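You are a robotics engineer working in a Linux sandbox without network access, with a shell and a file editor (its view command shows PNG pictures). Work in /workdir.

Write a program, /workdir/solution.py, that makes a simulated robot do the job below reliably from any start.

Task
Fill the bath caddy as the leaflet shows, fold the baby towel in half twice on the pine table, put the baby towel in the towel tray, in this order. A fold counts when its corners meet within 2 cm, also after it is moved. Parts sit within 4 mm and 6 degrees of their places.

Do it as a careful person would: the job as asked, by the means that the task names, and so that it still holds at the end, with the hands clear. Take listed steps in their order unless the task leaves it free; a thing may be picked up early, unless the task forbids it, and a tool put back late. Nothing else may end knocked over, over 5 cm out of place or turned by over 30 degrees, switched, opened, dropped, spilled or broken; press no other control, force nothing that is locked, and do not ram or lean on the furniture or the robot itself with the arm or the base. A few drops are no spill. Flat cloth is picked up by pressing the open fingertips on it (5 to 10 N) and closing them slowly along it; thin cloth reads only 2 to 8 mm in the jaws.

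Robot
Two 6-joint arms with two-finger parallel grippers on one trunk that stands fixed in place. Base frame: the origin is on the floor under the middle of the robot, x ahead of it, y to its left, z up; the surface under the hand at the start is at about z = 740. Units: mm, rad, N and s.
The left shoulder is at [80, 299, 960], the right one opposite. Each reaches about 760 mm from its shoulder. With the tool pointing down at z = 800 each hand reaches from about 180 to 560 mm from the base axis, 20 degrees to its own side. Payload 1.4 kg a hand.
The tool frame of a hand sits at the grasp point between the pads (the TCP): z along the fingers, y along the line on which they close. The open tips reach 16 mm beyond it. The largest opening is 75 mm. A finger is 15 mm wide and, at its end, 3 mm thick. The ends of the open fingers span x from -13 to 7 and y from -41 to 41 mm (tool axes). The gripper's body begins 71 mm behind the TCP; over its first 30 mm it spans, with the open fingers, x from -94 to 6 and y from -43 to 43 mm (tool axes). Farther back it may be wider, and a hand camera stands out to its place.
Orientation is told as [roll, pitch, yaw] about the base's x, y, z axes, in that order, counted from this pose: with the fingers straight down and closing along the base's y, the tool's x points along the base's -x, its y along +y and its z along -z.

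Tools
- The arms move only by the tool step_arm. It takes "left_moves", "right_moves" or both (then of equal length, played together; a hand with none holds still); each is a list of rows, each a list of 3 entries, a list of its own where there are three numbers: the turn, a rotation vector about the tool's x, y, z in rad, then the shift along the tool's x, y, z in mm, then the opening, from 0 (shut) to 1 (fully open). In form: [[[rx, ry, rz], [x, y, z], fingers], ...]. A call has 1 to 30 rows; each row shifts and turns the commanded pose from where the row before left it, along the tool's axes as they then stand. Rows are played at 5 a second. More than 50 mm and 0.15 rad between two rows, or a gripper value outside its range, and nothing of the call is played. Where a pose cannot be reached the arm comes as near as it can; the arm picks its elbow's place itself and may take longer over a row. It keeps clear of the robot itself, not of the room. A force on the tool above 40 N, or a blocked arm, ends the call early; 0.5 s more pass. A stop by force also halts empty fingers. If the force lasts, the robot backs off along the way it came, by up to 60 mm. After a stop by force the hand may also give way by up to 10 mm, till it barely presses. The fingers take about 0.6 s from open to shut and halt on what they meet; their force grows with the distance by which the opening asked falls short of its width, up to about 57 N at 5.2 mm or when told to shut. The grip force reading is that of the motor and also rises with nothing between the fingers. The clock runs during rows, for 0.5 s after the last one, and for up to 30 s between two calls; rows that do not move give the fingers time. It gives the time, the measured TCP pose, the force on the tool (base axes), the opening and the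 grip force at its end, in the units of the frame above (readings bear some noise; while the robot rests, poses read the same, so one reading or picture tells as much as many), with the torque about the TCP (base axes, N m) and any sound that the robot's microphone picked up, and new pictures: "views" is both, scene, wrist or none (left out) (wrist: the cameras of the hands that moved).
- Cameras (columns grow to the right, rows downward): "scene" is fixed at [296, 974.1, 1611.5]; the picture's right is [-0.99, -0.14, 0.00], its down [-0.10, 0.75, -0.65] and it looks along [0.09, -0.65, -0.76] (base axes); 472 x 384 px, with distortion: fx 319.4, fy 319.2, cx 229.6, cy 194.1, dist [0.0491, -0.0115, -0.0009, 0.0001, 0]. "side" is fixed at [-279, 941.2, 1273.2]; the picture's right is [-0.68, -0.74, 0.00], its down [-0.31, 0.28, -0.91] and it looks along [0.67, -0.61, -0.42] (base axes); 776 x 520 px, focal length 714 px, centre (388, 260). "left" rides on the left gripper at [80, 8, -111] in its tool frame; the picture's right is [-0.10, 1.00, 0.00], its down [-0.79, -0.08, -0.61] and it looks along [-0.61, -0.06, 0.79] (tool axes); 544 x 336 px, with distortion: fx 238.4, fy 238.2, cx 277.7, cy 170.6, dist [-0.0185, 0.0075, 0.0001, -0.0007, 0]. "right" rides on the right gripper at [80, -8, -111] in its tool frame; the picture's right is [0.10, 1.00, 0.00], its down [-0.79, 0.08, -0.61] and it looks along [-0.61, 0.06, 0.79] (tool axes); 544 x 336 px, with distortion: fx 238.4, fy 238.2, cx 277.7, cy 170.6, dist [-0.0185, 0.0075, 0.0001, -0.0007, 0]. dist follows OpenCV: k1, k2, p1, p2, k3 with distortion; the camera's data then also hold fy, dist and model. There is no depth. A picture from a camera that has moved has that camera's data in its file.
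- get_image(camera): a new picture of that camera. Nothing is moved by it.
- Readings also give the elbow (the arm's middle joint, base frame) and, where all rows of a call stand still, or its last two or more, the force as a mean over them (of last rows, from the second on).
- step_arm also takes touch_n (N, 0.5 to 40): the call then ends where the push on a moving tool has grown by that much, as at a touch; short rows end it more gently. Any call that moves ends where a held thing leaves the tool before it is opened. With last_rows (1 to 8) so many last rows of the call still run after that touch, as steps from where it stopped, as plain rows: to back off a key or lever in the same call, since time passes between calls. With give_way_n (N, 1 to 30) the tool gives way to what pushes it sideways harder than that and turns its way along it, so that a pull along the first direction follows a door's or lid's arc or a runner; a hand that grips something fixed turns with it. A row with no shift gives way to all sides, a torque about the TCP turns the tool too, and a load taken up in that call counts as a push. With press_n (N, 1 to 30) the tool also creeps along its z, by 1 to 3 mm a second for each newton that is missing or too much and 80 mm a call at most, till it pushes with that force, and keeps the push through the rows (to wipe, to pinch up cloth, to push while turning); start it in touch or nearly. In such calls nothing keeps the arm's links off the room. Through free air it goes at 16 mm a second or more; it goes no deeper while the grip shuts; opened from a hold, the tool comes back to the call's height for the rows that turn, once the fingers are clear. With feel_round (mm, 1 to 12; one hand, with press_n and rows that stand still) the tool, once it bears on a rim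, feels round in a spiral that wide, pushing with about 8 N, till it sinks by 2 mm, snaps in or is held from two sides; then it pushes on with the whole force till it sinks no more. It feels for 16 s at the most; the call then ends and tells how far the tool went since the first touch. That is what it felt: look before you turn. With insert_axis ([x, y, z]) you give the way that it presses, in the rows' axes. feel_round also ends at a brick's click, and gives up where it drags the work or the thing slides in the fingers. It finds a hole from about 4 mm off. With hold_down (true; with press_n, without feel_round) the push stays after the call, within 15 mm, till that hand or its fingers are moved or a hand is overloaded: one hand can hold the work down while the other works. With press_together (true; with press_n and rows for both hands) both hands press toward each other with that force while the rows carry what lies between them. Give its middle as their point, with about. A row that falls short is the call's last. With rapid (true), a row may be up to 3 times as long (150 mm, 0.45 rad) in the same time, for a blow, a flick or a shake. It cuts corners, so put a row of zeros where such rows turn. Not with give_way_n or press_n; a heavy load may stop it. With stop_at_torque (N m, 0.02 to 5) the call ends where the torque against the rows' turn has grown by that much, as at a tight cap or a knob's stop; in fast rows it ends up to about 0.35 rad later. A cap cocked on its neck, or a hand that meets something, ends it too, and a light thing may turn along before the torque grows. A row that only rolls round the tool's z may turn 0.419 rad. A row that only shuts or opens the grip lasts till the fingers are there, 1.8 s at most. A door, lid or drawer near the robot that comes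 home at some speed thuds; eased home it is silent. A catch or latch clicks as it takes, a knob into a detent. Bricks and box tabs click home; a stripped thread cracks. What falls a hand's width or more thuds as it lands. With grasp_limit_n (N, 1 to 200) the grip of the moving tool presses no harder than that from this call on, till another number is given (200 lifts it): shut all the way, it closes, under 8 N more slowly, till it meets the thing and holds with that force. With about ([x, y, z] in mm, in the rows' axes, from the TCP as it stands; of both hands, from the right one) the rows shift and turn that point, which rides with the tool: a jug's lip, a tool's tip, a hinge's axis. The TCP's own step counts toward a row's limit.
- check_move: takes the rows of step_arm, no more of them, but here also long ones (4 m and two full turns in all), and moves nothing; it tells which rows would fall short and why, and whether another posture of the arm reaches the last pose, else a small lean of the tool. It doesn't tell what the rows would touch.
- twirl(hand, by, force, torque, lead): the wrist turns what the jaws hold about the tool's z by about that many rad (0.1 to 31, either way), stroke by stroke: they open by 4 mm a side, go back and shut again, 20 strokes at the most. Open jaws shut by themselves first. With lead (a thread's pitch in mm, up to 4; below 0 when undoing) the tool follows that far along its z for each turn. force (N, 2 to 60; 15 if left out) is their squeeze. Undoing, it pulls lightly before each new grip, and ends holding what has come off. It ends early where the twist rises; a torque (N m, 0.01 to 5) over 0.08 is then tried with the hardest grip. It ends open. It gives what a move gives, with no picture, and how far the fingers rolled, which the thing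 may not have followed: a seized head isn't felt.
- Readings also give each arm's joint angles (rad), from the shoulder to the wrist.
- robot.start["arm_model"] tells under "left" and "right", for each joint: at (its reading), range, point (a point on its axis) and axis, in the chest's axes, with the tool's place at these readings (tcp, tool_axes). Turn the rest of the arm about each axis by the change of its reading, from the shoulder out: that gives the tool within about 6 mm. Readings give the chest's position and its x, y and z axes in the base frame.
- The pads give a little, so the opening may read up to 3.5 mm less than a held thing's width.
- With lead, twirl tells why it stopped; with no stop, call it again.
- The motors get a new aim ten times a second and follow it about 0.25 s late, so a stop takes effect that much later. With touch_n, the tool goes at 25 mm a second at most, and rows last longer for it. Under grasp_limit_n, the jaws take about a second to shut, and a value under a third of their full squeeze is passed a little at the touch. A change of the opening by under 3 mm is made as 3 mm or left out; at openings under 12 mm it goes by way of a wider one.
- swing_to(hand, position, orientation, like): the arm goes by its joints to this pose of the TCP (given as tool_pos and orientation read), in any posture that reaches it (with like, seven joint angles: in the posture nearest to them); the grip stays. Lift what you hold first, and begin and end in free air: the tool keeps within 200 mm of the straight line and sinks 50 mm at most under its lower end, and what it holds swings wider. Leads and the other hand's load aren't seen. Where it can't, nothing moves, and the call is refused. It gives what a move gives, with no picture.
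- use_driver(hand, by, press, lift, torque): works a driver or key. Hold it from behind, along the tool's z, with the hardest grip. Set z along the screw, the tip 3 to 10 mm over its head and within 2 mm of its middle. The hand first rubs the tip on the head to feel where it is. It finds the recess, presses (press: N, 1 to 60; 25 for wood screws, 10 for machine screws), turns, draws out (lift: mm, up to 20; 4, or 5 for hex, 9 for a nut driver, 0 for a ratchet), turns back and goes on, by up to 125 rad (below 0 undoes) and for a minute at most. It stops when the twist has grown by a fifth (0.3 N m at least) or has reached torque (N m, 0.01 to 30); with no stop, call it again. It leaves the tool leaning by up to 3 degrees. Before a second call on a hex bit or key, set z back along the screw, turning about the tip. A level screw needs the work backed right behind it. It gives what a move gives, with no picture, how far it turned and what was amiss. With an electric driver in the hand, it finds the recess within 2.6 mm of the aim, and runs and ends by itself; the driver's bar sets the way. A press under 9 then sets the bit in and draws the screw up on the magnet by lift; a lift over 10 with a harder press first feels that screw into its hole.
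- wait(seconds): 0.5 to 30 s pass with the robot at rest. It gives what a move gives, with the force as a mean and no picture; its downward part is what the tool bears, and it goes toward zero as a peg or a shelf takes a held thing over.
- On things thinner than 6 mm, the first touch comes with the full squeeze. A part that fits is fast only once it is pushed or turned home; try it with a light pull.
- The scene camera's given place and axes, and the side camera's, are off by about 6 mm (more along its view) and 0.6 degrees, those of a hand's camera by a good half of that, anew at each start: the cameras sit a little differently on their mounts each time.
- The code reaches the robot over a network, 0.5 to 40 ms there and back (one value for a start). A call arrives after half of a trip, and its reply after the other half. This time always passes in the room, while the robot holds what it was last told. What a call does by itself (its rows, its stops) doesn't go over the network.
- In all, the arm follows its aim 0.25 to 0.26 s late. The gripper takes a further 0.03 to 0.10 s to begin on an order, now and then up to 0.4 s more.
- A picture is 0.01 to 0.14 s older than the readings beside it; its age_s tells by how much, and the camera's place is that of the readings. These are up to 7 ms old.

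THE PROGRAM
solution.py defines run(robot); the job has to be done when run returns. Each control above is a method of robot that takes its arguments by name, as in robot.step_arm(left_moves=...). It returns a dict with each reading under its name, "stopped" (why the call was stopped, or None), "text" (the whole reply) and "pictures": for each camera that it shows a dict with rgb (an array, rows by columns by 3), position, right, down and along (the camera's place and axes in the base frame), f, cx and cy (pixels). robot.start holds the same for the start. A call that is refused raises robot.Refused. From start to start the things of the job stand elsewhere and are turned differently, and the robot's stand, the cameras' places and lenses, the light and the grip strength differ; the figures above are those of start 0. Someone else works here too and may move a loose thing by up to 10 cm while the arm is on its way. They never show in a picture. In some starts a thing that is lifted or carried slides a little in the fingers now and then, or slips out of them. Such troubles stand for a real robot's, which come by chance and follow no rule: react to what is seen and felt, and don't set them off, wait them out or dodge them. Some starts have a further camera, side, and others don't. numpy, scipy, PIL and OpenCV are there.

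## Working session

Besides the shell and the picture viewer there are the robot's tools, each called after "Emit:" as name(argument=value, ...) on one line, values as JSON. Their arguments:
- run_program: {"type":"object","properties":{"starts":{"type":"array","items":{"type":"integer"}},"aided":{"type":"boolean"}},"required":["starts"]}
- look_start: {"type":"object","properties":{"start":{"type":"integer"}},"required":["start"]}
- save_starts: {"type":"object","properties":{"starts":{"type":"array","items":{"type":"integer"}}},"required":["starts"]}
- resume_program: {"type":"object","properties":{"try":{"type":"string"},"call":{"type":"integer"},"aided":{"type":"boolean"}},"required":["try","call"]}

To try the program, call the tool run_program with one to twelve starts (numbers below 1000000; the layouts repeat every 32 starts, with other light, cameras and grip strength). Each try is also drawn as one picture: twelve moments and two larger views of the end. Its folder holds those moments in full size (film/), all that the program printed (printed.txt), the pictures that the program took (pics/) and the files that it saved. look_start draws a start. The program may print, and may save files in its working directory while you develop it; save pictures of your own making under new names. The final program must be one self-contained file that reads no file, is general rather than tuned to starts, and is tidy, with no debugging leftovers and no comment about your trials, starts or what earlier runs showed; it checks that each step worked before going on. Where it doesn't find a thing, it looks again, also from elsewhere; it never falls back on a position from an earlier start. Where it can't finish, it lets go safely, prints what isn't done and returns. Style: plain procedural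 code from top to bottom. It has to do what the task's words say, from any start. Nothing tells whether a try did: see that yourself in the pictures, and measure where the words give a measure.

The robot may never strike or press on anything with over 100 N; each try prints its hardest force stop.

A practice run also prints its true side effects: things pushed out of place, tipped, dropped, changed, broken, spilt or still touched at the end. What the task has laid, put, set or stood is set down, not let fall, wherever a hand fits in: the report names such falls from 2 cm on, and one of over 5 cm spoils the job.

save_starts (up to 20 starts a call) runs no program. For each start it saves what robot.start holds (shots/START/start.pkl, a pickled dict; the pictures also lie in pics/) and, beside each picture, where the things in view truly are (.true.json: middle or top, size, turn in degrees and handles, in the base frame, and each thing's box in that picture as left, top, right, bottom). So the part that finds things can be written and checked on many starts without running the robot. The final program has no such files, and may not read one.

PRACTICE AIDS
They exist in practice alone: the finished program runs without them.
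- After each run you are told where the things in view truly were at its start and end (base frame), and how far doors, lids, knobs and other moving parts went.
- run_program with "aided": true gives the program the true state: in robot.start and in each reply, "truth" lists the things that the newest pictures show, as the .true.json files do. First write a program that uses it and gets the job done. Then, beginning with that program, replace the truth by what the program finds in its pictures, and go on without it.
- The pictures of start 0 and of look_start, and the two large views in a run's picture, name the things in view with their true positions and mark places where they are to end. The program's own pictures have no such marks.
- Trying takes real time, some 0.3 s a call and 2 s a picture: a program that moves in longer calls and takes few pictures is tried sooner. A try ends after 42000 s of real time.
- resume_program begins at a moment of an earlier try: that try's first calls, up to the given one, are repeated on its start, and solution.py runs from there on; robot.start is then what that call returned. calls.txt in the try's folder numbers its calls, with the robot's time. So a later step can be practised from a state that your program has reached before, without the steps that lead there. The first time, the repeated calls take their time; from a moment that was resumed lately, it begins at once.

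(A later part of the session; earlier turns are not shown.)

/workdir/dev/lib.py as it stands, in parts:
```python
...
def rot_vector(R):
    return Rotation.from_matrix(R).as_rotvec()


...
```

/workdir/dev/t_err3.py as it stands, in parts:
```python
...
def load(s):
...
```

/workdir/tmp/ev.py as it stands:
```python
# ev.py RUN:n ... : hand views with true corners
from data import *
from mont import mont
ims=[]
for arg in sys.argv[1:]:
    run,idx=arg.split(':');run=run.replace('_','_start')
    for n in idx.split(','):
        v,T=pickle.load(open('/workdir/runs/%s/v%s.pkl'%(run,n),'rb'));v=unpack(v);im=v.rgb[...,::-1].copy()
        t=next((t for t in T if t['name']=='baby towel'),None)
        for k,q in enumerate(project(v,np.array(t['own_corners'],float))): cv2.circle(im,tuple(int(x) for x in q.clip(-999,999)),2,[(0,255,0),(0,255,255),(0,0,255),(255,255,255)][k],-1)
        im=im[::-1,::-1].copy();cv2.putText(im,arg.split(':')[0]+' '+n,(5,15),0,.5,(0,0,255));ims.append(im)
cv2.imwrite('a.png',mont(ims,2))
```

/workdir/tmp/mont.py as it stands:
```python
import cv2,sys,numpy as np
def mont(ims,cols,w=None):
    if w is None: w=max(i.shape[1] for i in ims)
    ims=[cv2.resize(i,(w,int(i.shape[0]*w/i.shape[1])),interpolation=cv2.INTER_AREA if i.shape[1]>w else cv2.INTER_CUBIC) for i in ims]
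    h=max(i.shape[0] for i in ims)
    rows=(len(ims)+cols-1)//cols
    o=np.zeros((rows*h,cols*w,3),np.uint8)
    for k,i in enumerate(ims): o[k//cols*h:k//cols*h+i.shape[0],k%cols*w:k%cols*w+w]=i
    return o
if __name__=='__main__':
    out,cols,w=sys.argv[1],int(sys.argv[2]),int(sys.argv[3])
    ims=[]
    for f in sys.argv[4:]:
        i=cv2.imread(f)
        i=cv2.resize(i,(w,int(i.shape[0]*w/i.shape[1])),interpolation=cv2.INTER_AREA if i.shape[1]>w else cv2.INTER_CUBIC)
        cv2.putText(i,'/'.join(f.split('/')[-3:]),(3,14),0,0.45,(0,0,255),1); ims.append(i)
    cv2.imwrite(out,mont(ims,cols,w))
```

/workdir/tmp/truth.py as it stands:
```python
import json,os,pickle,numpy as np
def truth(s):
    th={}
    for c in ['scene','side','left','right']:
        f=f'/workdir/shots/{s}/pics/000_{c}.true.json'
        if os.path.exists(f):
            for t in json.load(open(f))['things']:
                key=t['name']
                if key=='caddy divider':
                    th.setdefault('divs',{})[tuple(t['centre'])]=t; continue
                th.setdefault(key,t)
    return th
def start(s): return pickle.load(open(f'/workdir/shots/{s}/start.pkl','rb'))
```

Emit:
run_program(starts=[33,36,37,51,84,71,72,75,79,87,29,54], aided=true)

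```text
start 33: the program ran to its end; ended at 1362 s after 857 calls; force stops 1, the hardest at 42 N; side effects: none; picture: runs/119_start33/film.png
truly, at the start (base frame, mm): bath caddy middle [515.0, 324.0, 760.0], turned -81.0 degrees; bath foam bottle middle [493.0, 675.0, 802.0], turned 38.0 degrees; shampoo bottle middle [398.0, 644.0, 799.0], turned 143.0 degrees; body milk bottle middle [370.0, 428.0, 794.0], turned -31.0 degrees; massage oil bottle middle [635.0, 515.0, 789.0], turned -174.0 degrees; caddy divider middle [264.0, 499.0, 769.0], turned -57.0 degrees; caddy divider middle [292.0, 456.0, 769.0], turned -57.0 degrees; baby soap middle [316.0, 587.0, 752.0], turned 131.0 degrees; cream jar middle [560.0, 583.0, 763.0], turned -170.0 degrees; little duck middle [320.0, 318.0, 764.0], turned 78.0 degrees; baby hairbrush middle [310.0, 212.0, 805.0], turned -81.0 degrees; bath thermometer middle [371.0, 225.0, 797.0], turned -81.0 degrees; baby towel middle [442.0, 63.0, 745.0], its own corners [[269.0, 186.0, 743.0], [280.0, -73.0, 743.0], [615.0, -36.0, 743.0], [604.0, 191.0, 743.0]], 96% lying open; pine table top [595.0, 200.0, 740.0], turned -90.0 degrees; towel tray top [474.0, -237.0, 744.0], turned -87.0 degrees; slotted block middle [278.0, 478.0, 750.0], turned -57.0 degrees
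truly, at the end (base frame, mm): bath caddy middle [450.0, 277.0, 760.0], turned -97.0 degrees; bath foam bottle middle [503.0, 374.0, 808.0], turned 5.0 degrees; shampoo bottle middle [496.0, 317.0, 805.0], turned 164.0 degrees; body milk bottle middle [489.0, 261.0, 800.0], turned -24.0 degrees; massage oil bottle middle [483.0, 205.0, 795.0], turned 178.0 degrees; caddy divider middle [419.0, 259.0, 769.0], turned -97.0 degrees; caddy divider middle [428.0, 335.0, 769.0], turned -97.0 degrees; baby soap middle [433.0, 373.0, 758.0], turned 84.0 degrees; cream jar middle [426.0, 296.0, 769.0], turned 85.0 degrees; little duck middle [415.0, 219.0, 770.0], turned -93.0 degrees; baby hairbrush middle [405.0, 160.0, 806.0], turned -82.0 degrees; bath thermometer middle [476.0, 160.0, 798.0], turned -81.0 degrees; baby towel middle [359.0, 10.0, 756.0], its own corners [[423.0, 88.0, 743.0], [399.0, -1.0, 754.0], [468.0, 48.0, 747.0], [474.0, 24.0, 743.0]], 30% lying open; pine table top [595.0, 200.0, 740.0], turned -90.0 degrees; towel tray top [474.0, -237.0, 744.0], turned -87.0 degrees; slotted block middle [278.0, 478.0, 750.0], turned -57.0 degrees
While handling the towel: stopped in row 7 (left hand): the force on the tool passed its limit at 42 N (the readings are from after the stop); the commanded pose is now the measured one
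Stopped, because the towel lies crumpled. Not done: the towel is not folded twice; the towel is not in the tray.

start 36: the program ran to its end; ended at 1276 s after 789 calls; force stops 0; side effects: bp brush block tipped; picture: runs/119_start36/film.png
truly, at the start (base frame, mm): bath caddy middle [539.0, 335.0, 760.0], turned -95.0 degrees; bath foam bottle middle [460.0, 696.0, 802.0], turned -129.0 degrees; shampoo bottle middle [263.0, 418.0, 799.0], turned -34.0 degrees; body milk bottle middle [398.0, 594.0, 794.0], turned -154.0 degrees; massage oil bottle middle [353.0, 758.0, 789.0], turned 15.0 degrees; caddy divider middle [390.0, 489.0, 769.0], turned -122.0 degrees; caddy divider middle [362.0, 444.0, 769.0], turned -122.0 degrees; baby soap middle [248.0, 296.0, 752.0], turned -93.0 degrees; cream jar middle [630.0, 552.0, 763.0], turned -100.0 degrees; little duck middle [358.0, 310.0, 764.0], turned -79.0 degrees; baby hairbrush middle [251.0, 207.0, 805.0], turned -80.0 degrees; bath thermometer middle [311.0, 221.0, 797.0], turned -80.0 degrees; baby towel middle [388.0, 58.0, 745.0], its own corners [[225.0, 191.0, 748.0], [216.0, -66.0, 743.0], [552.0, -55.0, 743.0], [561.0, 172.0, 743.0]], 95% lying open; pine table top [595.0, 200.0, 740.0], turned -90.0 degrees; towel tray top [491.0, -267.0, 744.0], turned -57.0 degrees; brush block middle [281.0, 215.0, 756.0], turned -80.0 degrees
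truly, at the end (base frame, mm): bath caddy middle [539.0, 335.0, 760.0], turned -95.0 degrees; bath foam bottle middle [588.0, 432.0, 808.0], turned -158.0 degrees; shampoo bottle middle [584.0, 377.0, 805.0], turned -58.0 degrees; body milk bottle middle [578.0, 321.0, 800.0], turned -137.0 degrees; massage oil bottle middle [574.0, 265.0, 795.0], turned -52.0 degrees; caddy divider middle [514.0, 392.0, 769.0], turned -95.0 degrees; caddy divider middle [507.0, 317.0, 769.0], turned -95.0 degrees; baby soap middle [519.0, 431.0, 758.0], turned 85.0 degrees; cream jar middle [513.0, 355.0, 769.0], turned -55.0 degrees; little duck middle [505.0, 278.0, 770.0], turned -92.0 degrees; baby hairbrush middle [494.0, 219.0, 806.0], turned -95.0 degrees; bath thermometer middle [563.0, 216.0, 798.0], turned -50.0 degrees; baby towel middle [359.0, 50.0, 748.0], its own corners [[405.0, 177.0, 778.0], [437.0, -60.0, 749.0], [432.0, -91.0, 743.0], [446.0, 168.0, 743.0]], 51% lying open; pine table top [595.0, 200.0, 740.0], turned -90.0 degrees; towel tray top [491.0, -267.0, 744.0], turned -57.0 degrees; slotted block middle [377.0, 469.0, 750.0], turned -121.0 degrees
Stopped, because the towel lies crumpled. Not done: the towel is not folded twice; the towel is not in the tray.

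start 37: the program ran to its end; ended at 1117 s after 695 calls; force stops 0; side effects: none; picture: runs/119_start37/film.png
truly, at the start (base frame, mm): bath caddy middle [469.0, 328.0, 760.0], turned -89.0 degrees; bath foam bottle middle [634.0, 426.0, 802.0], turned -35.0 degrees; shampoo bottle middle [381.0, 678.0, 799.0], turned -38.0 degrees; body milk bottle middle [454.0, 510.0, 794.0], turned 0.0 degrees; massage oil bottle middle [525.0, 513.0, 789.0], turned 46.0 degrees; caddy divider middle [292.0, 632.0, 769.0], turned -107.0 degrees; caddy divider middle [277.0, 582.0, 769.0], turned -107.0 degrees; baby soap middle [284.0, 479.0, 752.0], turned -9.0 degrees; cream jar middle [466.0, 585.0, 763.0], turned -153.0 degrees; little duck middle [333.0, 367.0, 764.0], turned 167.0 degrees; baby hairbrush middle [235.0, 258.0, 805.0], turned -96.0 degrees; bath thermometer middle [297.0, 254.0, 797.0], turned -96.0 degrees; baby towel middle [458.0, 71.0, 745.0], its own corners [[289.0, 198.0, 743.0], [292.0, -60.0, 743.0], [628.0, -32.0, 743.0], [623.0, 194.0, 743.0]], 95% lying open; pine table top [595.0, 200.0, 740.0], turned -90.0 degrees; towel tray top [469.0, -257.0, 744.0], turned -80.0 degrees; slotted block middle [284.0, 607.0, 750.0], turned -107.0 degrees
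truly, at the end (base frame, mm): bath caddy middle [372.0, 271.0, 776.0], turned -111.0 degrees; bath foam bottle middle [457.0, 348.0, 812.0], turned -54.0 degrees; shampoo bottle middle [436.0, 295.0, 809.0], turned -166.0 degrees; body milk bottle middle [416.0, 241.0, 804.0], turned -89.0 degrees; massage oil bottle middle [395.0, 192.0, 800.0], turned 60.0 degrees; caddy divider middle [342.0, 260.0, 792.0], turned -111.0 degrees; caddy divider middle [368.0, 332.0, 792.0], turned -111.0 degrees; baby soap middle [396.0, 362.0, 777.0], turned 69.0 degrees; cream jar middle [369.0, 294.0, 789.0], turned -144.0 degrees; little duck middle [329.0, 225.0, 793.0], turned -110.0 degrees; baby hairbrush middle [315.0, 170.0, 829.0], turned -95.0 degrees; bath thermometer middle [377.0, 148.0, 802.0], turned -95.0 degrees; baby towel middle [333.0, 35.0, 748.0], its own corners [[218.0, 134.0, 747.0], [351.0, -72.0, 758.0], [443.0, -103.0, 743.0], [441.0, 148.0, 743.0]], 57% lying open; pine table top [595.0, 200.0, 740.0], turned -90.0 degrees; towel tray top [469.0, -257.0, 744.0], turned -80.0 degrees; brush block middle [253.0, 257.0, 756.0], turned -108.0 degrees
While handling the towel: the arms fell short of their goal
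While lowering the towel: the arms fell short of their goal
Stopped, because the towel lies crumpled. Not done: the towel is not folded twice; the towel is not in the tray.

start 51: the program ran to its end; ended at 1588 s after 978 calls; force stops 0; side effects: none; picture: runs/119_start51/film.png
truly, at the start (base frame, mm): bath caddy middle [559.0, 358.0, 760.0], turned -90.0 degrees; bath foam bottle middle [680.0, 443.0, 802.0], turned -100.0 degrees; shampoo bottle middle [680.0, 542.0, 799.0], turned 16.0 degrees; body milk bottle middle [313.0, 601.0, 794.0], turned -131.0 degrees; massage oil bottle middle [398.0, 331.0, 789.0], turned -97.0 degrees; caddy divider middle [434.0, 567.0, 769.0], turned -96.0 degrees; caddy divider middle [429.0, 516.0, 769.0], turned -96.0 degrees; baby soap middle [534.0, 633.0, 752.0], turned 151.0 degrees; cream jar middle [347.0, 451.0, 763.0], turned -85.0 degrees; little duck middle [551.0, 539.0, 764.0], turned 176.0 degrees; baby hairbrush middle [345.0, 252.0, 805.0], turned -110.0 degrees; bath thermometer middle [405.0, 233.0, 797.0], turned -110.0 degrees; baby towel middle [575.0, 58.0, 745.0], its own corners [[410.0, 192.0, 743.0], [403.0, -67.0, 743.0], [740.0, -54.0, 743.0], [748.0, 172.0, 743.0]], 95% lying open; pine table top [695.0, 200.0, 740.0], turned -90.0 degrees; towel tray top [543.0, -216.0, 744.0], turned -103.0 degrees; brush block middle [376.0, 244.0, 756.0], turned -110.0 degrees
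truly, at the end (base frame, mm): bath caddy middle [559.0, 358.0, 760.0], turned -90.0 degrees; bath foam bottle middle [598.0, 459.0, 808.0], turned -85.0 degrees; shampoo bottle middle [600.0, 402.0, 805.0], turned 59.0 degrees; body milk bottle middle [600.0, 347.0, 800.0], turned -135.0 degrees; massage oil bottle middle [599.0, 290.0, 795.0], turned -102.0 degrees; caddy divider middle [529.0, 413.0, 769.0], turned -90.0 degrees; caddy divider middle [529.0, 337.0, 769.0], turned -90.0 degrees; baby soap middle [530.0, 448.0, 758.0], turned -89.0 degrees; cream jar middle [530.0, 375.0, 769.0], turned -25.0 degrees; little duck middle [531.0, 298.0, 770.0], turned -89.0 degrees; baby hairbrush middle [524.0, 239.0, 806.0], turned -89.0 degrees; bath thermometer middle [597.0, 240.0, 798.0], turned -100.0 degrees; baby towel middle [542.0, -217.0, 757.0], its own corners [[619.0, -165.0, 755.0], [627.0, -160.0, 756.0], [626.0, -163.0, 775.0], [623.0, -174.0, 747.0]], 28% lying open; pine table top [695.0, 200.0, 740.0], turned -90.0 degrees; towel tray top [540.0, -229.0, 744.0], turned -104.0 degrees; brush block middle [378.0, 242.0, 756.0], turned -110.0 degrees
While moving the cream jar: stopped in row 5 (left hand): the held thing left the tool; the commanded pose is now the measured one
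While handling the towel: the towel's edge was not caught
The caddy is filled, and the towel lies folded in the tray. Not done: nothing.

start 84: the program ran to its end; ended at 1584 s after 975 calls; force stops 0; side effects: none; picture: runs/119_start84/film.png
truly, at the start (base frame, mm): bath caddy middle [529.0, 210.0, 760.0], turned -75.0 degrees; bath foam bottle middle [444.0, 414.0, 802.0], turned 134.0 degrees; shampoo bottle middle [536.0, 462.0, 799.0], turned -142.0 degrees; body milk bottle middle [675.0, 499.0, 794.0], turned -14.0 degrees; massage oil bottle middle [287.0, 279.0, 789.0], turned 171.0 degrees; caddy divider middle [338.0, 492.0, 769.0], turned -91.0 degrees; caddy divider middle [336.0, 440.0, 769.0], turned -91.0 degrees; baby soap middle [563.0, 586.0, 752.0], turned 81.0 degrees; cream jar middle [352.0, 350.0, 763.0], turned 124.0 degrees; little duck middle [377.0, 270.0, 764.0], turned -147.0 degrees; baby hairbrush middle [293.0, 188.0, 805.0], turned -93.0 degrees; bath thermometer middle [355.0, 188.0, 797.0], turned -93.0 degrees; baby towel middle [475.0, -85.0, 745.0], its own corners [[309.0, 48.0, 743.0], [305.0, -212.0, 743.0], [641.0, -196.0, 743.0], [647.0, 30.0, 743.0]], 96% lying open; pine table top [645.0, 50.0, 740.0], turned -90.0 degrees; towel tray top [532.0, -398.0, 744.0], turned -62.0 degrees; brush block middle [324.0, 189.0, 756.0], turned -93.0 degrees
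truly, at the end (base frame, mm): bath caddy middle [529.0, 210.0, 760.0], turned -75.0 degrees; bath foam bottle middle [542.0, 317.0, 808.0], turned 121.0 degrees; shampoo bottle middle [556.0, 262.0, 805.0], turned 144.0 degrees; body milk bottle middle [570.0, 209.0, 800.0], turned 18.0 degrees; massage oil bottle middle [586.0, 154.0, 795.0], turned -109.0 degrees; caddy divider middle [486.0, 255.0, 769.0], turned -75.0 degrees; caddy divider middle [507.0, 182.0, 769.0], turned -75.0 degrees; baby soap middle [478.0, 292.0, 758.0], turned -74.0 degrees; cream jar middle [497.0, 219.0, 769.0], turned 16.0 degrees; little duck middle [517.0, 144.0, 770.0], turned -73.0 degrees; baby hairbrush middle [525.0, 87.0, 806.0], turned -76.0 degrees; bath thermometer middle [596.0, 106.0, 798.0], turned -88.0 degrees; baby towel middle [561.0, -413.0, 757.0], its own corners [[599.0, -322.0, 754.0], [605.0, -318.0, 760.0], [612.0, -330.0, 765.0], [607.0, -330.0, 747.0]], 27% lying open; pine table top [645.0, 50.0, 740.0], turned -90.0 degrees; towel tray top [532.0, -398.0, 744.0], turned -62.0 degrees; slotted block middle [337.0, 465.0, 750.0], turned -91.0 degrees
While moving the hairbrush: stopped in row 5 (left hand): the held thing left the tool; the commanded pose is now the measured one
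While handling the towel: the arms fell short of their goal
Stopped, because the towel lies crumpled. Not done: the towel is not in the tray.

start 71: the program ran to its end; ended at 1472 s after 925 calls; force stops 0; side effects: none; picture: runs/119_start71/film.png
truly, at the start (base frame, mm): bath caddy middle [459.0, 408.0, 760.0], turned -90.0 degrees; bath foam bottle middle [514.0, 700.0, 802.0], turned -79.0 degrees; shampoo bottle middle [585.0, 541.0, 799.0], turned -164.0 degrees; body milk bottle middle [582.0, 612.0, 794.0], turned 33.0 degrees; massage oil bottle middle [290.0, 719.0, 789.0], turned -95.0 degrees; caddy divider middle [387.0, 637.0, 769.0], turned -109.0 degrees; caddy divider middle [370.0, 588.0, 769.0], turned -109.0 degrees; baby soap middle [393.0, 764.0, 752.0], turned -64.0 degrees; cream jar middle [303.0, 440.0, 763.0], turned 54.0 degrees; little duck middle [489.0, 610.0, 764.0], turned -173.0 degrees; baby hairbrush middle [277.0, 333.0, 805.0], turned -70.0 degrees; bath thermometer middle [334.0, 358.0, 797.0], turned -70.0 degrees; baby towel middle [455.0, 97.0, 745.0], its own corners [[292.0, 234.0, 743.0], [281.0, -25.0, 743.0], [618.0, -18.0, 743.0], [630.0, 208.0, 743.0]], 95% lying open; pine table top [595.0, 250.0, 740.0], turned -90.0 degrees; towel tray top [418.0, -204.0, 744.0], turned -110.0 degrees; towel tray middle [418.0, -204.0, 754.0], turned -110.0 degrees
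truly, at the end (base frame, mm): bath caddy middle [459.0, 408.0, 760.0], turned -90.0 degrees; bath foam bottle middle [500.0, 509.0, 808.0], turned -74.0 degrees; shampoo bottle middle [499.0, 452.0, 805.0], turned -126.0 degrees; body milk bottle middle [499.0, 396.0, 800.0], turned 42.0 degrees; massage oil bottle middle [500.0, 340.0, 795.0], turned 158.0 degrees; caddy divider middle [429.0, 387.0, 769.0], turned -90.0 degrees; caddy divider middle [429.0, 463.0, 769.0], turned -90.0 degrees; baby soap middle [432.0, 499.0, 758.0], turned -91.0 degrees; cream jar middle [430.0, 424.0, 769.0], turned 115.0 degrees; little duck middle [431.0, 348.0, 770.0], turned -94.0 degrees; baby hairbrush middle [422.0, 287.0, 806.0], turned -92.0 degrees; bath thermometer middle [497.0, 291.0, 798.0], turned -101.0 degrees; baby towel middle [432.0, -192.0, 756.0], its own corners [[512.0, -145.0, 754.0], [513.0, -145.0, 760.0], [512.0, -154.0, 777.0], [517.0, -148.0, 747.0]], 26% lying open; pine table top [595.0, 250.0, 740.0], turned -90.0 degrees; towel tray top [418.0, -204.0, 744.0], turned -110.0 degrees; brush block middle [312.0, 348.0, 756.0], turned -69.0 degrees
While moving the soap: stopped in row 6 (left hand): the held thing left the tool; the commanded pose is now the measured one
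While handling the towel: the towel's edge was not caught
The caddy is filled, and the towel lies folded in the tray. Not done: nothing.

start 72: the program ran to its end; ended at 1826 s after 1109 calls; force stops 0; side effects: none; picture: runs/119_start72/film.png
truly, at the start (base frame, mm): bath caddy middle [609.0, 425.0, 760.0], turned -110.0 degrees; bath foam bottle middle [429.0, 813.0, 802.0], turned -140.0 degrees; shampoo bottle middle [636.0, 680.0, 799.0], turned -35.0 degrees; body milk bottle middle [454.0, 548.0, 794.0], turned 171.0 degrees; massage oil bottle middle [529.0, 692.0, 789.0], turned -123.0 degrees; caddy divider middle [377.0, 646.0, 769.0], turned -93.0 degrees; caddy divider middle [374.0, 594.0, 769.0], turned -93.0 degrees; baby soap middle [436.0, 396.0, 752.0], turned -131.0 degrees; cream jar middle [512.0, 810.0, 763.0], turned 98.0 degrees; little duck middle [370.0, 494.0, 764.0], turned 167.0 degrees; baby hairbrush middle [387.0, 281.0, 805.0], turned -73.0 degrees; bath thermometer middle [446.0, 302.0, 797.0], turned -73.0 degrees; baby towel middle [490.0, 90.0, 745.0], its own corners [[313.0, 207.0, 743.0], [332.0, -51.0, 743.0], [665.0, -5.0, 743.0], [651.0, 220.0, 743.0]], 96% lying open; pine table top [695.0, 250.0, 740.0], turned -90.0 degrees; towel tray top [477.0, -176.0, 744.0], turned -101.0 degrees; slotted block middle [376.0, 620.0, 750.0], turned -93.0 degrees
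truly, at the end (base frame, mm): bath caddy middle [608.0, 425.0, 760.0], turned -110.0 degrees; bath foam bottle middle [679.0, 506.0, 808.0], turned 173.0 degrees; shampoo bottle middle [660.0, 453.0, 805.0], turned -83.0 degrees; body milk bottle middle [644.0, 402.0, 800.0], turned 122.0 degrees; massage oil bottle middle [624.0, 348.0, 795.0], turned -179.0 degrees; caddy divider middle [573.0, 415.0, 769.0], turned -110.0 degrees; caddy divider middle [601.0, 487.0, 769.0], turned -110.0 degrees; baby soap middle [613.0, 523.0, 758.0], turned -110.0 degrees; cream jar middle [589.0, 452.0, 769.0], turned 68.0 degrees; little duck middle [562.0, 379.0, 770.0], turned -110.0 degrees; baby hairbrush middle [535.0, 325.0, 806.0], turned -110.0 degrees; bath thermometer middle [603.0, 303.0, 798.0], turned -82.0 degrees; baby towel middle [472.0, -181.0, 757.0], its own corners [[542.0, -121.0, 755.0], [546.0, -116.0, 756.0], [546.0, -117.0, 776.0], [553.0, -131.0, 747.0]], 27% lying open; pine table top [695.0, 250.0, 740.0], turned -90.0 degrees; towel tray top [474.0, -192.0, 744.0], turned -100.0 degrees; brush block middle [419.0, 292.0, 756.0], turned -72.0 degrees
While moving the soap: the hand did not get to its goal
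While moving the soap: the hand did not get to its goal
The caddy is filled, and the towel lies folded in the tray. Not done: nothing.

start 75: the program ran to its end; ended at 1691 s after 986 calls; force stops 1, the hardest at 48 N; side effects: none; picture: runs/119_start75/film.png
truly, at the start (base frame, mm): bath caddy middle [606.0, 350.0, 760.0], turned -90.0 degrees; bath foam bottle middle [449.0, 554.0, 802.0], turned 113.0 degrees; shampoo bottle middle [614.0, 670.0, 799.0], turned -124.0 degrees; body milk bottle middle [303.0, 633.0, 794.0], turned 131.0 degrees; massage oil bottle middle [478.0, 221.0, 789.0], turned -81.0 degrees; caddy divider middle [321.0, 496.0, 769.0], turned -61.0 degrees; caddy divider middle [346.0, 451.0, 769.0], turned -61.0 degrees; baby soap middle [550.0, 559.0, 752.0], turned 12.0 degrees; cream jar middle [345.0, 342.0, 763.0], turned -174.0 degrees; little duck middle [487.0, 451.0, 764.0], turned 87.0 degrees; baby hairbrush middle [330.0, 195.0, 805.0], turned -91.0 degrees; bath thermometer middle [392.0, 197.0, 797.0], turned -91.0 degrees; baby towel middle [428.0, 9.0, 745.0], its own corners [[259.0, 138.0, 743.0], [260.0, -122.0, 743.0], [596.0, -98.0, 743.0], [597.0, 128.0, 743.0]], 94% lying open; pine table top [645.0, 150.0, 740.0], turned -90.0 degrees; towel tray top [526.0, -322.0, 744.0], turned -116.0 degrees; brush block middle [361.0, 197.0, 756.0], turned -91.0 degrees
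truly, at the end (base frame, mm): bath caddy middle [606.0, 350.0, 760.0], turned -90.0 degrees; bath foam bottle middle [644.0, 451.0, 808.0], turned 109.0 degrees; shampoo bottle middle [645.0, 394.0, 805.0], turned -135.0 degrees; body milk bottle middle [646.0, 338.0, 800.0], turned 105.0 degrees; massage oil bottle middle [645.0, 283.0, 795.0], turned -44.0 degrees; caddy divider middle [577.0, 328.0, 769.0], turned -89.0 degrees; caddy divider middle [575.0, 404.0, 769.0], turned -90.0 degrees; baby soap middle [573.0, 444.0, 758.0], turned 90.0 degrees; cream jar middle [579.0, 366.0, 769.0], turned -153.0 degrees; little duck middle [576.0, 289.0, 770.0], turned -86.0 degrees; baby hairbrush middle [572.0, 230.0, 806.0], turned -89.0 degrees; bath thermometer middle [642.0, 233.0, 798.0], turned -72.0 degrees; baby towel middle [536.0, -308.0, 756.0], its own corners [[629.0, -275.0, 753.0], [631.0, -275.0, 759.0], [629.0, -286.0, 767.0], [632.0, -281.0, 747.0]], 27% lying open; pine table top [645.0, 150.0, 740.0], turned -90.0 degrees; towel tray top [526.0, -322.0, 744.0], turned -116.0 degrees; slotted block middle [333.0, 475.0, 750.0], turned -61.0 degrees
While working the jaws: stopped in row 1 (left hand): the force on the tool passed its limit at 48 N (the readings are from after the stop); the commanded pose is now the measured one
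The caddy is filled, and the towel lies folded in the tray. Not done: nothing.

start 79: the program ran to its end; ended at 1418 s after 876 calls; force stops 0; side effects: none; picture: runs/119_start79/film.png
truly, at the start (base frame, mm): bath caddy middle [432.0, 366.0, 760.0], turned 100.0 degrees; bath foam bottle middle [578.0, 606.0, 802.0], turned 145.0 degrees; shampoo bottle middle [360.0, 625.0, 799.0], turned 96.0 degrees; body milk bottle middle [386.0, 683.0, 794.0], turned -97.0 degrees; massage oil bottle middle [491.0, 627.0, 789.0], turned 46.0 degrees; caddy divider middle [278.0, 672.0, 769.0], turned -91.0 degrees; caddy divider middle [278.0, 620.0, 769.0], turned -91.0 degrees; baby soap middle [467.0, 737.0, 752.0], turned 118.0 degrees; cream jar middle [238.0, 376.0, 763.0], turned -82.0 degrees; little duck middle [207.0, 449.0, 764.0], turned -124.0 degrees; baby hairbrush middle [233.0, 216.0, 805.0], turned -66.0 degrees; bath thermometer middle [289.0, 243.0, 797.0], turned -66.0 degrees; baby towel middle [360.0, 50.0, 745.0], its own corners [[191.0, 178.0, 743.0], [193.0, -81.0, 743.0], [529.0, -56.0, 743.0], [529.0, 169.0, 743.0]], 97% lying open; pine table top [545.0, 200.0, 740.0], turned -90.0 degrees; towel tray top [398.0, -196.0, 744.0], turned -84.0 degrees; brush block middle [261.0, 231.0, 756.0], turned -66.0 degrees
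truly, at the end (base frame, mm): bath caddy middle [432.0, 366.0, 760.0], turned 100.0 degrees; bath foam bottle middle [410.0, 259.0, 808.0], turned 143.0 degrees; shampoo bottle middle [400.0, 315.0, 805.0], turned 102.0 degrees; body milk bottle middle [392.0, 370.0, 800.0], turned -79.0 degrees; massage oil bottle middle [380.0, 423.0, 795.0], turned -47.0 degrees; caddy divider middle [458.0, 392.0, 769.0], turned -79.0 degrees; caddy divider middle [470.0, 317.0, 769.0], turned -79.0 degrees; baby soap middle [478.0, 280.0, 758.0], turned -80.0 degrees; cream jar middle [464.0, 355.0, 769.0], turned 123.0 degrees; little duck middle [451.0, 431.0, 770.0], turned 102.0 degrees; baby hairbrush middle [444.0, 489.0, 806.0], turned 100.0 degrees; bath thermometer middle [375.0, 475.0, 798.0], turned 41.0 degrees; baby towel middle [398.0, -200.0, 756.0], its own corners [[454.0, -126.0, 754.0], [469.0, -125.0, 758.0], [471.0, -133.0, 763.0], [464.0, -127.0, 747.0]], 27% lying open; pine table top [545.0, 200.0, 740.0], turned -90.0 degrees; towel tray top [401.0, -219.0, 744.0], turned -84.0 degrees; brush block middle [269.0, 229.0, 756.0], turned -61.0 degrees
The caddy is filled, and the towel lies folded in the tray. Not done: nothing.

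start 87: the program ran to its end; ended at 1372 s after 885 calls; force stops 0; side effects: none; picture: runs/119_start87/film.png
truly, at the start (base frame, mm): bath caddy middle [455.0, 316.0, 760.0], turned -90.0 degrees; bath foam bottle middle [570.0, 516.0, 802.0], turned -163.0 degrees; shampoo bottle middle [450.0, 691.0, 799.0], turned 79.0 degrees; body milk bottle middle [580.0, 331.0, 794.0], turned -60.0 degrees; massage oil bottle middle [331.0, 490.0, 789.0], turned 166.0 degrees; caddy divider middle [337.0, 619.0, 769.0], turned -100.0 degrees; caddy divider middle [328.0, 567.0, 769.0], turned -100.0 degrees; baby soap middle [528.0, 684.0, 752.0], turned 104.0 degrees; cream jar middle [269.0, 473.0, 763.0], turned 78.0 degrees; little duck middle [331.0, 347.0, 764.0], turned 6.0 degrees; baby hairbrush middle [253.0, 220.0, 805.0], turned -89.0 degrees; bath thermometer middle [315.0, 224.0, 797.0], turned -89.0 degrees; baby towel middle [449.0, 55.0, 745.0], its own corners [[274.0, 176.0, 743.0], [288.0, -83.0, 743.0], [622.0, -42.0, 743.0], [612.0, 183.0, 743.0]], 96% lying open; pine table top [595.0, 200.0, 740.0], turned -90.0 degrees; towel tray top [462.0, -248.0, 744.0], turned -109.0 degrees; slotted block middle [333.0, 593.0, 750.0], turned -100.0 degrees
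truly, at the end (base frame, mm): bath caddy middle [455.0, 316.0, 760.0], turned -90.0 degrees; bath foam bottle middle [495.0, 416.0, 808.0], turned -165.0 degrees; shampoo bottle middle [496.0, 360.0, 805.0], turned -26.0 degrees; body milk bottle middle [495.0, 306.0, 800.0], turned 12.0 degrees; massage oil bottle middle [495.0, 249.0, 795.0], turned 106.0 degrees; caddy divider middle [426.0, 295.0, 769.0], turned -90.0 degrees; caddy divider middle [425.0, 371.0, 769.0], turned -90.0 degrees; baby soap middle [426.0, 410.0, 758.0], turned 90.0 degrees; cream jar middle [426.0, 333.0, 769.0], turned 151.0 degrees; little duck middle [426.0, 257.0, 770.0], turned -90.0 degrees; baby hairbrush middle [420.0, 198.0, 806.0], turned -89.0 degrees; bath thermometer middle [493.0, 200.0, 798.0], turned -74.0 degrees; baby towel middle [457.0, -256.0, 756.0], its own corners [[540.0, -208.0, 753.0], [545.0, -209.0, 758.0], [545.0, -219.0, 767.0], [548.0, -212.0, 747.0]], 27% lying open; pine table top [595.0, 200.0, 740.0], turned -90.0 degrees; towel tray top [455.0, -270.0, 744.0], turned -110.0 degrees; brush block middle [293.0, 221.0, 756.0], turned -88.0 degrees
The caddy is filled, and the towel lies folded in the tray. Not done: nothing.

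start 29: the program ran to its end; ended at 1329 s after 855 calls; force stops 0; side effects: none; picture: runs/119_start29/film.png
truly, at the start (base frame, mm): bath caddy middle [452.0, 295.0, 760.0], turned -88.0 degrees; bath foam bottle middle [469.0, 475.0, 802.0], turned -8.0 degrees; shampoo bottle middle [616.0, 458.0, 799.0], turned -132.0 degrees; body milk bottle middle [638.0, 267.0, 794.0], turned -15.0 degrees; massage oil bottle middle [412.0, 504.0, 789.0], turned -167.0 degrees; caddy divider middle [303.0, 502.0, 769.0], turned -82.0 degrees; caddy divider middle [310.0, 451.0, 769.0], turned -82.0 degrees; baby soap middle [230.0, 456.0, 752.0], turned -89.0 degrees; cream jar middle [366.0, 639.0, 763.0], turned 83.0 degrees; little duck middle [299.0, 296.0, 764.0], turned 78.0 degrees; baby hairbrush middle [256.0, 195.0, 805.0], turned -81.0 degrees; bath thermometer middle [317.0, 208.0, 797.0], turned -81.0 degrees; baby towel middle [426.0, -8.0, 745.0], its own corners [[263.0, 128.0, 743.0], [253.0, -131.0, 743.0], [589.0, -122.0, 743.0], [600.0, 104.0, 743.0]], 96% lying open; pine table top [595.0, 150.0, 740.0], turned -90.0 degrees; towel tray top [485.0, -285.0, 744.0], turned -117.0 degrees; brush block middle [286.0, 203.0, 756.0], turned -81.0 degrees
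truly, at the end (base frame, mm): bath caddy middle [452.0, 295.0, 760.0], turned -88.0 degrees; bath foam bottle middle [489.0, 398.0, 808.0], turned -21.0 degrees; shampoo bottle middle [490.0, 341.0, 805.0], turned -88.0 degrees; body milk bottle middle [492.0, 285.0, 800.0], turned 20.0 degrees; massage oil bottle middle [496.0, 228.0, 795.0], turned 130.0 degrees; caddy divider middle [421.0, 348.0, 769.0], turned -88.0 degrees; caddy divider middle [425.0, 273.0, 769.0], turned -88.0 degrees; baby soap middle [419.0, 385.0, 758.0], turned -88.0 degrees; cream jar middle [424.0, 311.0, 769.0], turned 84.0 degrees; little duck middle [426.0, 233.0, 770.0], turned -88.0 degrees; baby hairbrush middle [423.0, 175.0, 806.0], turned -88.0 degrees; bath thermometer middle [495.0, 180.0, 798.0], turned -105.0 degrees; baby towel middle [490.0, -274.0, 755.0], its own corners [[577.0, -233.0, 756.0], [578.0, -232.0, 764.0], [580.0, -248.0, 766.0], [581.0, -237.0, 747.0]], 27% lying open; pine table top [595.0, 150.0, 740.0], turned -90.0 degrees; towel tray top [485.0, -285.0, 744.0], turned -117.0 degrees; slotted block middle [307.0, 476.0, 750.0], turned -83.0 degrees
The caddy is filled, and the towel lies folded in the tray. Not done: nothing.

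start 54: the program ran to its end; ended at 1472 s after 911 calls; force stops 0; side effects: none; picture: runs/119_start54/film.png
truly, at the start (base frame, mm): bath caddy middle [507.0, 388.0, 760.0], turned 91.0 degrees; bath foam bottle middle [266.0, 440.0, 802.0], turned -114.0 degrees; shampoo bottle middle [411.0, 593.0, 799.0], turned 131.0 degrees; body milk bottle middle [392.0, 801.0, 794.0], turned 27.0 degrees; massage oil bottle middle [511.0, 730.0, 789.0], turned -43.0 degrees; caddy divider middle [294.0, 664.0, 769.0], turned -83.0 degrees; caddy divider middle [301.0, 612.0, 769.0], turned -83.0 degrees; baby soap middle [515.0, 666.0, 752.0], turned 168.0 degrees; cream jar middle [385.0, 432.0, 763.0], turned 147.0 degrees; little duck middle [294.0, 357.0, 764.0], turned -178.0 degrees; baby hairbrush middle [317.0, 267.0, 805.0], turned -99.0 degrees; bath thermometer middle [379.0, 259.0, 797.0], turned -99.0 degrees; baby towel middle [444.0, 97.0, 745.0], its own corners [[274.0, 225.0, 743.0], [277.0, -34.0, 743.0], [613.0, -9.0, 743.0], [613.0, 217.0, 743.0]], 95% lying open; pine table top [595.0, 250.0, 740.0], turned -90.0 degrees; towel tray top [518.0, -165.0, 744.0], turned -69.0 degrees; slotted block middle [297.0, 638.0, 750.0], turned -83.0 degrees
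truly, at the end (base frame, mm): bath caddy middle [507.0, 388.0, 760.0], turned 91.0 degrees; bath foam bottle middle [468.0, 287.0, 808.0], turned -146.0 degrees; shampoo bottle middle [468.0, 343.0, 805.0], turned 133.0 degrees; body milk bottle middle [466.0, 398.0, 800.0], turned -81.0 degrees; massage oil bottle middle [467.0, 455.0, 795.0], turned -73.0 degrees; caddy divider middle [536.0, 410.0, 769.0], turned -89.0 degrees; caddy divider middle [537.0, 333.0, 769.0], turned -89.0 degrees; baby soap middle [537.0, 295.0, 758.0], turned -88.0 degrees; cream jar middle [538.0, 372.0, 769.0], turned -179.0 degrees; little duck middle [537.0, 448.0, 770.0], turned 92.0 degrees; baby hairbrush middle [539.0, 508.0, 806.0], turned 91.0 degrees; bath thermometer middle [469.0, 504.0, 798.0], turned -19.0 degrees; baby towel middle [510.0, -154.0, 757.0], its own corners [[541.0, -64.0, 753.0], [539.0, -61.0, 766.0], [546.0, -65.0, 767.0], [549.0, -65.0, 747.0]], 27% lying open; pine table top [595.0, 250.0, 740.0], turned -90.0 degrees; towel tray top [518.0, -165.0, 744.0], turned -69.0 degrees; brush block middle [353.0, 262.0, 756.0], turned -98.0 degrees
The caddy is filled, and the towel lies folded in the tray. Not done: nothing.
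```

```bash
cd /workdir/tmp && python3 ts.py 119; grep -h 'END ' ../runs/119_start29/log.txt | head -3
```

```text
29 L(-4 8)R(9 16) | r3.9 (-4 8)(-4 10)(-13 -2) =14 | r8.1 (-6 1)(-4 4)(1 -16) =21 | j (-5 2)(-5 3)(4 -10) =16
33 r4.8 (-51 64)(-75 -25)(-6 24) =92 TROUBLE 793 stopped in row 7 (left hand): the force on the tool passed
36 L(-41 7)R(3 31)
37  TROUBLE 667 the arms fell short of their goal
51 L(-2 9)R(14 15) | r4.5 (-2 10)(7 23)(-8 18) =24 | r8.4 (-5 11)(3 25)(2 13) =26 | j (-6 8)(0 15)(0 11)z28 =15 TROUBLE 819 the towel's edge was not caught
54 L(-5 2)R(3 8) | r5.3 (-5 3)(1 19)(-3 8) =19 | r9.9 (-7 5)(-4 18)(-5 2) =18 | j (-7 4)(-8 7)(-3 1) =11
71 L(0 12)R(19 17) | r5.0 (0 12)(0 14)(-19 8) =21 | r8.5 (-3 9)(-4 14)(-2 -8) =22 | j (-5 4)(-4 4)(-2 -9)z25 =13 | j (-6 1)(-5 1)(-3 -7)z30 =9 TROUBLE 752 the towel's edge was not caught
72 L(-8 13)R(10 22) | r5.0 (-9 11)(-2 18)(-12 16) =21 | r9.2 (-11 15)(-6 27)(-7 17) =28 | j (-12 12)(-9 21)(-9 15) =23 | j (-12 8)(-9 14)(-9 13)z29 =17
75 L(-5 10)R(6 18) | r3.8 (-5 8)(-5 9)(-10 1) =10 | r8.7 (-5 6)(-3 9)(-2 -5) =15 | j (-5 4)(-4 5)(-1 -6) =11
79 L(-10 13)R(6 19) | r3.8 (-11 10)(1 4)(-5 0) =15 | r8.1 (-9 8)(6 -5)(5 -13) =25 | j (-10 2)(5 2)(6 -7) =18
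84 L(-6 8)R(6 14) | r7.2 (-6 7)(-1 7)(-1 -6) =14 TROUBLE 950 the arms fell short of their goal
87 L(-10 8)R(6 16) | r5.0 (-10 8)(-8 10)(-11 0) =13 | r8.1 (-10 5)(-5 7)(-4 -8) =15 | j (-9 1)(-4 2)(-1 -8) =12
END first divider True TRUE off [ 1.  -0.1  0. ] yaw 0 tilt 0
END second divider True TRUE off [0.  1.2 0. ] yaw 0 tilt 0
END soap True TRUE off [ 1.9 -0.8  0.5] yaw 0 tilt 0
```

```bash
cd /workdir/tmp && cat > ce.py <<'E'
# ce.py RUN: worst caddy errors
import sys,re,glob,numpy as np
for d in sorted(glob.glob('/workdir/runs/%s*'%sys.argv[1]),key=lambda d:int(d.split('start')[-1])):
    o=[]
    for l in open(d+'/log.txt'):
        m=re.match(r'END (.*?) (True|False) TRUE off \[(.*?)\] yaw (\S+) tilt (\S+)',l)
        if m:
            v=np.array(m[3].split(),float)
            if np.linalg.norm(v)>2.8 or abs(float(m[4]))>3 or float(m[5])>3 or m[2]=='False': o.append('%s %s %s y%s t%s'%(m[1],m[2][0],v,m[4],m[5]))
        elif l.startswith('END '): o.append(l.strip()[:60])
    print(d.split('start')[-1],'; '.join(o))
E
python3 ce.py 119; python3 r1.py 119 | cut -c1-170; cd ..; for s in 51 72; do awk '/STAGE 1/{n++} /STAGE 2/{n=0} n>=1' runs/119_start$s/log.txt | grep -v -E 'pre|TRAY|REL' | cut -c1-150; done
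```

```text
29 
33 thermometer T [-1.6  1.6  0. ] y0 t4
36 thermometer T [ 0.5 -2.7  0. ] y0 t4
37 
51 soap T [ 3.  -0.   0.5] y1 t0
54 
71 soap T [2.  2.  0.5] y-1 t0; duck T [ 1.   1.  -0.5] y-4 t0; hairbrush T [ 2. -2. -0.] y-2 t4
72 
75 soap T [-1.  -4.   0.5] y0 t0; duck T [ 2.  -1.  -0.5] y4 t0
79 
84 
87 
119_29  r w3.9 a0.00 s0.40 d120 t-5 m(0 -2 0) L1(10 -5) L2(5 2) pre3(5 -6 44) pre4(-4 -16 48) L3(5 4) L4(-2 -6)
119_51  r w4.5 a-0.05 s0.40 d120 t10 m(4 3 9) L1(5 -15) L2(4 -5) pre3(14 -9 48) pre4(-4 -19 59) L3(13 7) L4(-2 2)
119_54  r w5.3 a-0.05 s0.40 d120 t10 m(1 -1 0) L1(2 -6) L2(-2 -3) pre3(3 0 41) pre4(-3 -7 44) L3(3 12) L4(0 1)
119_71  r w5.0 a-0.05 s0.40 d150 t4 m(-3 0 2) L1(3 -10) L2(3 1) pre3(1 1 26) pre4(-16 -18 48) L3(4 4) L4(-14 0)
119_72  r w5.0 a-0.10 s0.40 d150 t15 m(1 -1 0) L1(9 -14) L2(1 -3) pre3(8 -5 38) pre4(-4 -12 50) L3(7 3) L4(-2 2)
119_75  r w3.8 a-0.05 s0.40 d90 t-4 m(1 1 0) L1(2 -8) L2(-1 0) pre3(-1 -6 34) pre4(-8 -15 44) L3(-1 0) L4(-7 -7)
119_79  r w3.8 a0.00 s0.40 d150 t0 m(3 -3 -1) L1(2 -11) L2(-7 0) pre3(2 -12 31) pre4(-4 -17 39) L3(3 -7) L4(-2 -11)
119_84  r w7.2 a0.00 s0.40 d60 t-10 m(2 4 1) L1(6 -4) L2(1 2) pre3(6 -8 43) pre4(1 -16 45) L3(6 2) L4(5 -10)
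119_87  r w5.0 a-0.05 s0.40 d120 t-4 m(0 -2 1) L1(8 -6) L2(0 1) pre3(1 0 29) pre4(-3 -12 40) L3(1 3) L4(-2 -6)
4.650928985508325 [-222.9    4.     0.3    7.2    7.2] 0.7761371578494302
STAGE 1 891
 EDGE 891 [406.7 -76.5] yaw -1.9 half 83.2 moved [ 8.6 -0.2] true [(1, 8, -88), (2, -6, -74)]
 EDGE 897 [405.  -76.4] yaw -3.8 half 83.1 moved [0.1 1.7] true [(1, 11, -89), (2, -4, -75)]
 GRIP 900 [4.5] [-0.05] r s0.40 d120 c1.5 [('r', array([-5.8,  2.3, -2.8]), array([ 7.5, 38.5]))]
SNAP grip 901 [495 182 751 495 -66 746 479 -80 743 496 173 743] 766.0 0.5
 CARRY 902 [('r', 4.5, array([2.7, 3.5, 4.9]), array([ 5. , -0.3]))]
SNAP carry 903 [ 490   72  750  500  -77  855  475 -114  856  492   63  743] 871.0 0.35
 EDGE 905 [404.   78.9] yaw -0.0 half 83.0 moved [-2.7 -7.8] true [(0, 7, 86), (3, 16, 88)]
 CARRY 906 [('r', 4.5, array([2.9, 5.3, 7.5]), array([5., 5.]))]
SNAP carry 907 [490  73 750 503  29 826 486  10 834 492  63 743] 850.0 0.27
 CARRY 908 [('r', 4.5, array([4.9, 3.5, 9.1]), array([ 5., 10.]))]
SNAP carry 909 [490  73 750 501  69 788 483  59 799 492  63 743] 816.0 0.25
SNAP fold2 913 [491  73 748 500  86 753 485  81 760 492  63 743] 773.0 0.28
 BOX 929 [412.  25.] -7.0 [194.2 151. ] 2
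STAGE 1 1008
 EDGE 1008 [420.2 -21.4] yaw 3.6 half 83.3 moved [5.1 0.5] true [(1, 13, -88), (2, -8, -77)]
 EDGE 1014 [420.9 -24.1] yaw 2.3 half 83.4 moved [-2.8 -0.6] true [(1, 18, -87), (2, -4, -77)]
 GRIP 1017 [5.0] [-0.1] r s0.40 d150 c2.4 [('r', array([-2.8,  0.7, -0.2]), array([ 8.4, 39.1]))]
SNAP grip 1018 [479 247 750 507   0 748 494 -21 743 488 234 743] 765.0 0.51
 CARRY 1019 [('r', 4.6, array([-0.1,  1.2,  0.7]), array([10. ,  0.4]))]
SNAP carry 1020 [488 108 750 508 -50 847 489 -86 852 497  96 743] 863.0 0.35
 EDGE 1022 [403.4 104.3] yaw 4.7 half 83.2 moved [-4.  -8.9] true [(0, 3, 85), (3, 16, 93)]
 CARRY 1023 [('r', 4.6, array([-0.6, -0.2, -0.1]), array([ 9.1, 10.7]))]
SNAP carry 1024 [488 108 750 497  64 817 486  48 826 497  96 743] 841.0 0.27
 CARRY 1025 [('r', 4.6, array([ 1.6, -1.7,  0.4]), array([ 8.7, 15.6]))]
SNAP carry 1026 [488 108 750 495 106 778 483  98 790 497  97 743] 808.0 0.26
SNAP fold2 1030 [488 108 748 494 115 754 484 113 761 497  97 743] 772.0 0.28
 BOX 1046 [419.   43.9] 3.3 [183.2 153.4] 2
```

```bash
cd /workdir; awk '/STAGE 2/{n++} n>=1' runs/119_start84/log.txt | cut -c1-170; for s in 51 71; do grep -B8 -A3 TROUBLE runs/119_start$s/log.txt | grep -A12 'STAGE 0' | cut -c1-150; done; grep -n -i 'soap' runs/119_start75/log.txt | cut -c1-160 | tail -22
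```

```text
STAGE 2 925
TRAY 929 [ 533.9 -409.3] yaw 28.2 (array([  1.9, -11.3]), np.float64(0.2))
 EDGE 929 [ 393.3 -118.3] yaw 3.1 half 88.3 moved [ 4.1 -0.6] true []
 EDGE 935 [ 398.3 -120.9] yaw 2.3 half 88.4 moved [-2.8 -4.9] true []
TRAY none 935
 GRIP 938 [8.7] [-0.25] r s0.30 d c3.3 [('r', array([-1.2, -3. ,  2. ]), array([23.6, 29.6]))]
SNAP grip 939 [470  25 750 475  25 757 476  13 761 475  17 743] 776.0 0.25
 CARRY 940 [('r', 8.6, array([ 2. ,  1.2, -1.5]), array([23.6, 29.6]))]
SNAP carry 941 [467 -20 751 472 -20 757 472 -32 762 472 -27 743] 780.0 0.25
 CARRY 942 [('r', 8.2, array([7.6, 1.4, 9. ]), array([ 8.3, 36.9]))]
SNAP carry 943 [ 542 -223  747  546 -220  753  551 -230  760  549 -232  743] 847.0 0.18
TRAY none 945
 CARRY 946 [('r', 7.9, array([15.1,  5. , 12.2]), array([26.4,  3.2]))]
SNAP carry 947 [ 602 -326  754  607 -322  761  614 -334  765  609 -333  747] 794.0 0.25
 pre 947
REGAIN 949 right None [  0.5 -63.1 168.6 -69.3 -33.5   5. ]
TROUBLE 950 the arms fell short of their goal
SNAP trouble 951 [ 599 -322  754  605 -318  760  612 -330  765  607 -330  747] 786.0 0.27
 pre 951
SNAP after 955 [ 599 -322  754  605 -318  760  612 -330  765  607 -330  747] 786.0 0.27
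 BOX 971 [ 579.5 -439.8] 28.1 [186.4 174. ] None
OVER 975
STAGE 0 806
 EDGE 806 [406.3  64.5] yaw -1.8 half 127.4 moved [2.3 0.2] true [(0, 0, 128), (1, 1, -132)]
 lane [313.3  52.5] [ -0. -15.]
 EDGE 816 [406.   64.3] yaw -2.1 half 126.9 moved [-0.3 -0.3] true [(0, -1, 128), (1, 2, -131)]
 CORNER 816 [ 0.4 -3. ] [-1.3  0.8]
 CORNER 816 [0.1 2. ] [ 1.8 -3.4]
TROUBLE 819 the towel's edge was not caught
SNAP trouble 820 [426 183 748 408 -59 754 722 -78 743 734 181 743] 756.0 0.97
 pre 821
SNAP after 825 [405 184 746 393 -60 747 722 -78 743 734 181 743] 749.0 0.99
STAGE 0 739
 EDGE 739 [282.5 100.7] yaw -2.1 half 124.8 moved [ 4.5 -0.3] true [(0, 5, 134), (1, 3, -126)]
 lane [274.4 101. ] [0. 0.]
 EDGE 749 [285.9 103.7] yaw -2.3 half 127.2 moved [3.3 3.2] true [(0, 1, 130), (1, 0, -129)]
 CORNER 749 [ 0.9 -2. ] [0.1 2.4]
 CORNER 749 [-0.4  2.5] [ 0.6 -1.3]
TROUBLE 752 the towel's edge was not caught
SNAP trouble 753 [303 225 745 283 -16 754 597 -45 743 615 214 743] 756.0 0.96
 pre 754
SNAP after 758 [287 230 749 266 -16 748 597 -45 743 615 214 743] 752.0 1.0
2:survey 68 [('first', 'e-2,-3,-0 y1 t0/0'), ('secon', 'e-3,-2,-0 y1 t0/0'), ('soap', 'e-3,-1,-1 y1 t0/0'), ('cream', 'e-3,-3,0 t0/0'), ('duck', 'e-4,-0,1 y-2 t
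45:== soap mark 176
56:PLAN 207 soap final c8 (1, 0) l0.5 [546.5 558.3 739.7]
57:  refit 210 soap 0.98 s0.98 n66 e-1,2,-0 y-1 t0/0
58:  refit 213 soap 0.93 s0.93 n69 e-0,1,-1 y-1 t0/0
60:  refit 217 soap 0.81 s0.81 n80 e-1,2,0 y1 t0/0
72: FINAL 259 soap False s0.80 n150 (array([ 0.2, -4.2,  1.8]), -178, 't1') TRUE off [ 1.  -6.   0.5] yaw 1 tilt 0
73:PLAN 259 soap final c12 (1, 0) l0.6 [572.4 444.9 747.8]
84: FINAL 291 soap False s0.78 n151 (array([-0.3, -3.8,  1.2]), -179, 't1') TRUE off [-0.  -5.   0.5] yaw 0 tilt 0
85:PLAN 291 soap final c11 (1, 0) l0.6 [572.6 445.7 747.2]
95: FINAL 325 soap True s0.76 n152 (array([-1.1, -2.8,  0.9]), 180, 't1') TRUE off [-1.  -4.   0.5] yaw 0 tilt 0
278: FINAL 824 soap True s0.82 n102 (array([-1.7, -3. , -0.2]), 178, 't1') TRUE off [-1.  -4.   0.5] yaw 0 tilt 0
289:END soap True TRUE off [-1.  -4.   0.5] yaw 0 tilt 0
```

```bash
cd /workdir/tmp; python3 sw.py 400 500,-330,770 119_84:2:1,2,3,4; cp a.png b.png; python3 ev.py 119_84:929,945; python3 -c "
import cv2,numpy as np
a=cv2.imread('a.png');b=cv2.imread('b.png');a=cv2.resize(a,(1280,a.shape[0]*1280//a.shape[1]));cv2.imwrite('a.png',np.vstack([b,a]))"; head -1 ../runs/119_start84/log.txt | cut -c1-600; python3 - <<'E'
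from data import *
a=pickle.load(open('/workdir/runs/119_start84/state925.pkl','rb'))[0]
for x in a: print(x['offsets']*1000,x['shift'],rot_vector(x['tilt'])*1000)
E
```

```text
== first divider mark 51
[ -0.28  28.39   3.98 -24.38  -8.02 -34.03] [-4.32  0.47  1.48] [ -1.59 -28.23   0.  ]
[ -1.96  25.36   4.85 -59.36  15.14  -9.65] [-14.26   0.55   5.82] [ -2.32 -23.08   0.  ]
```

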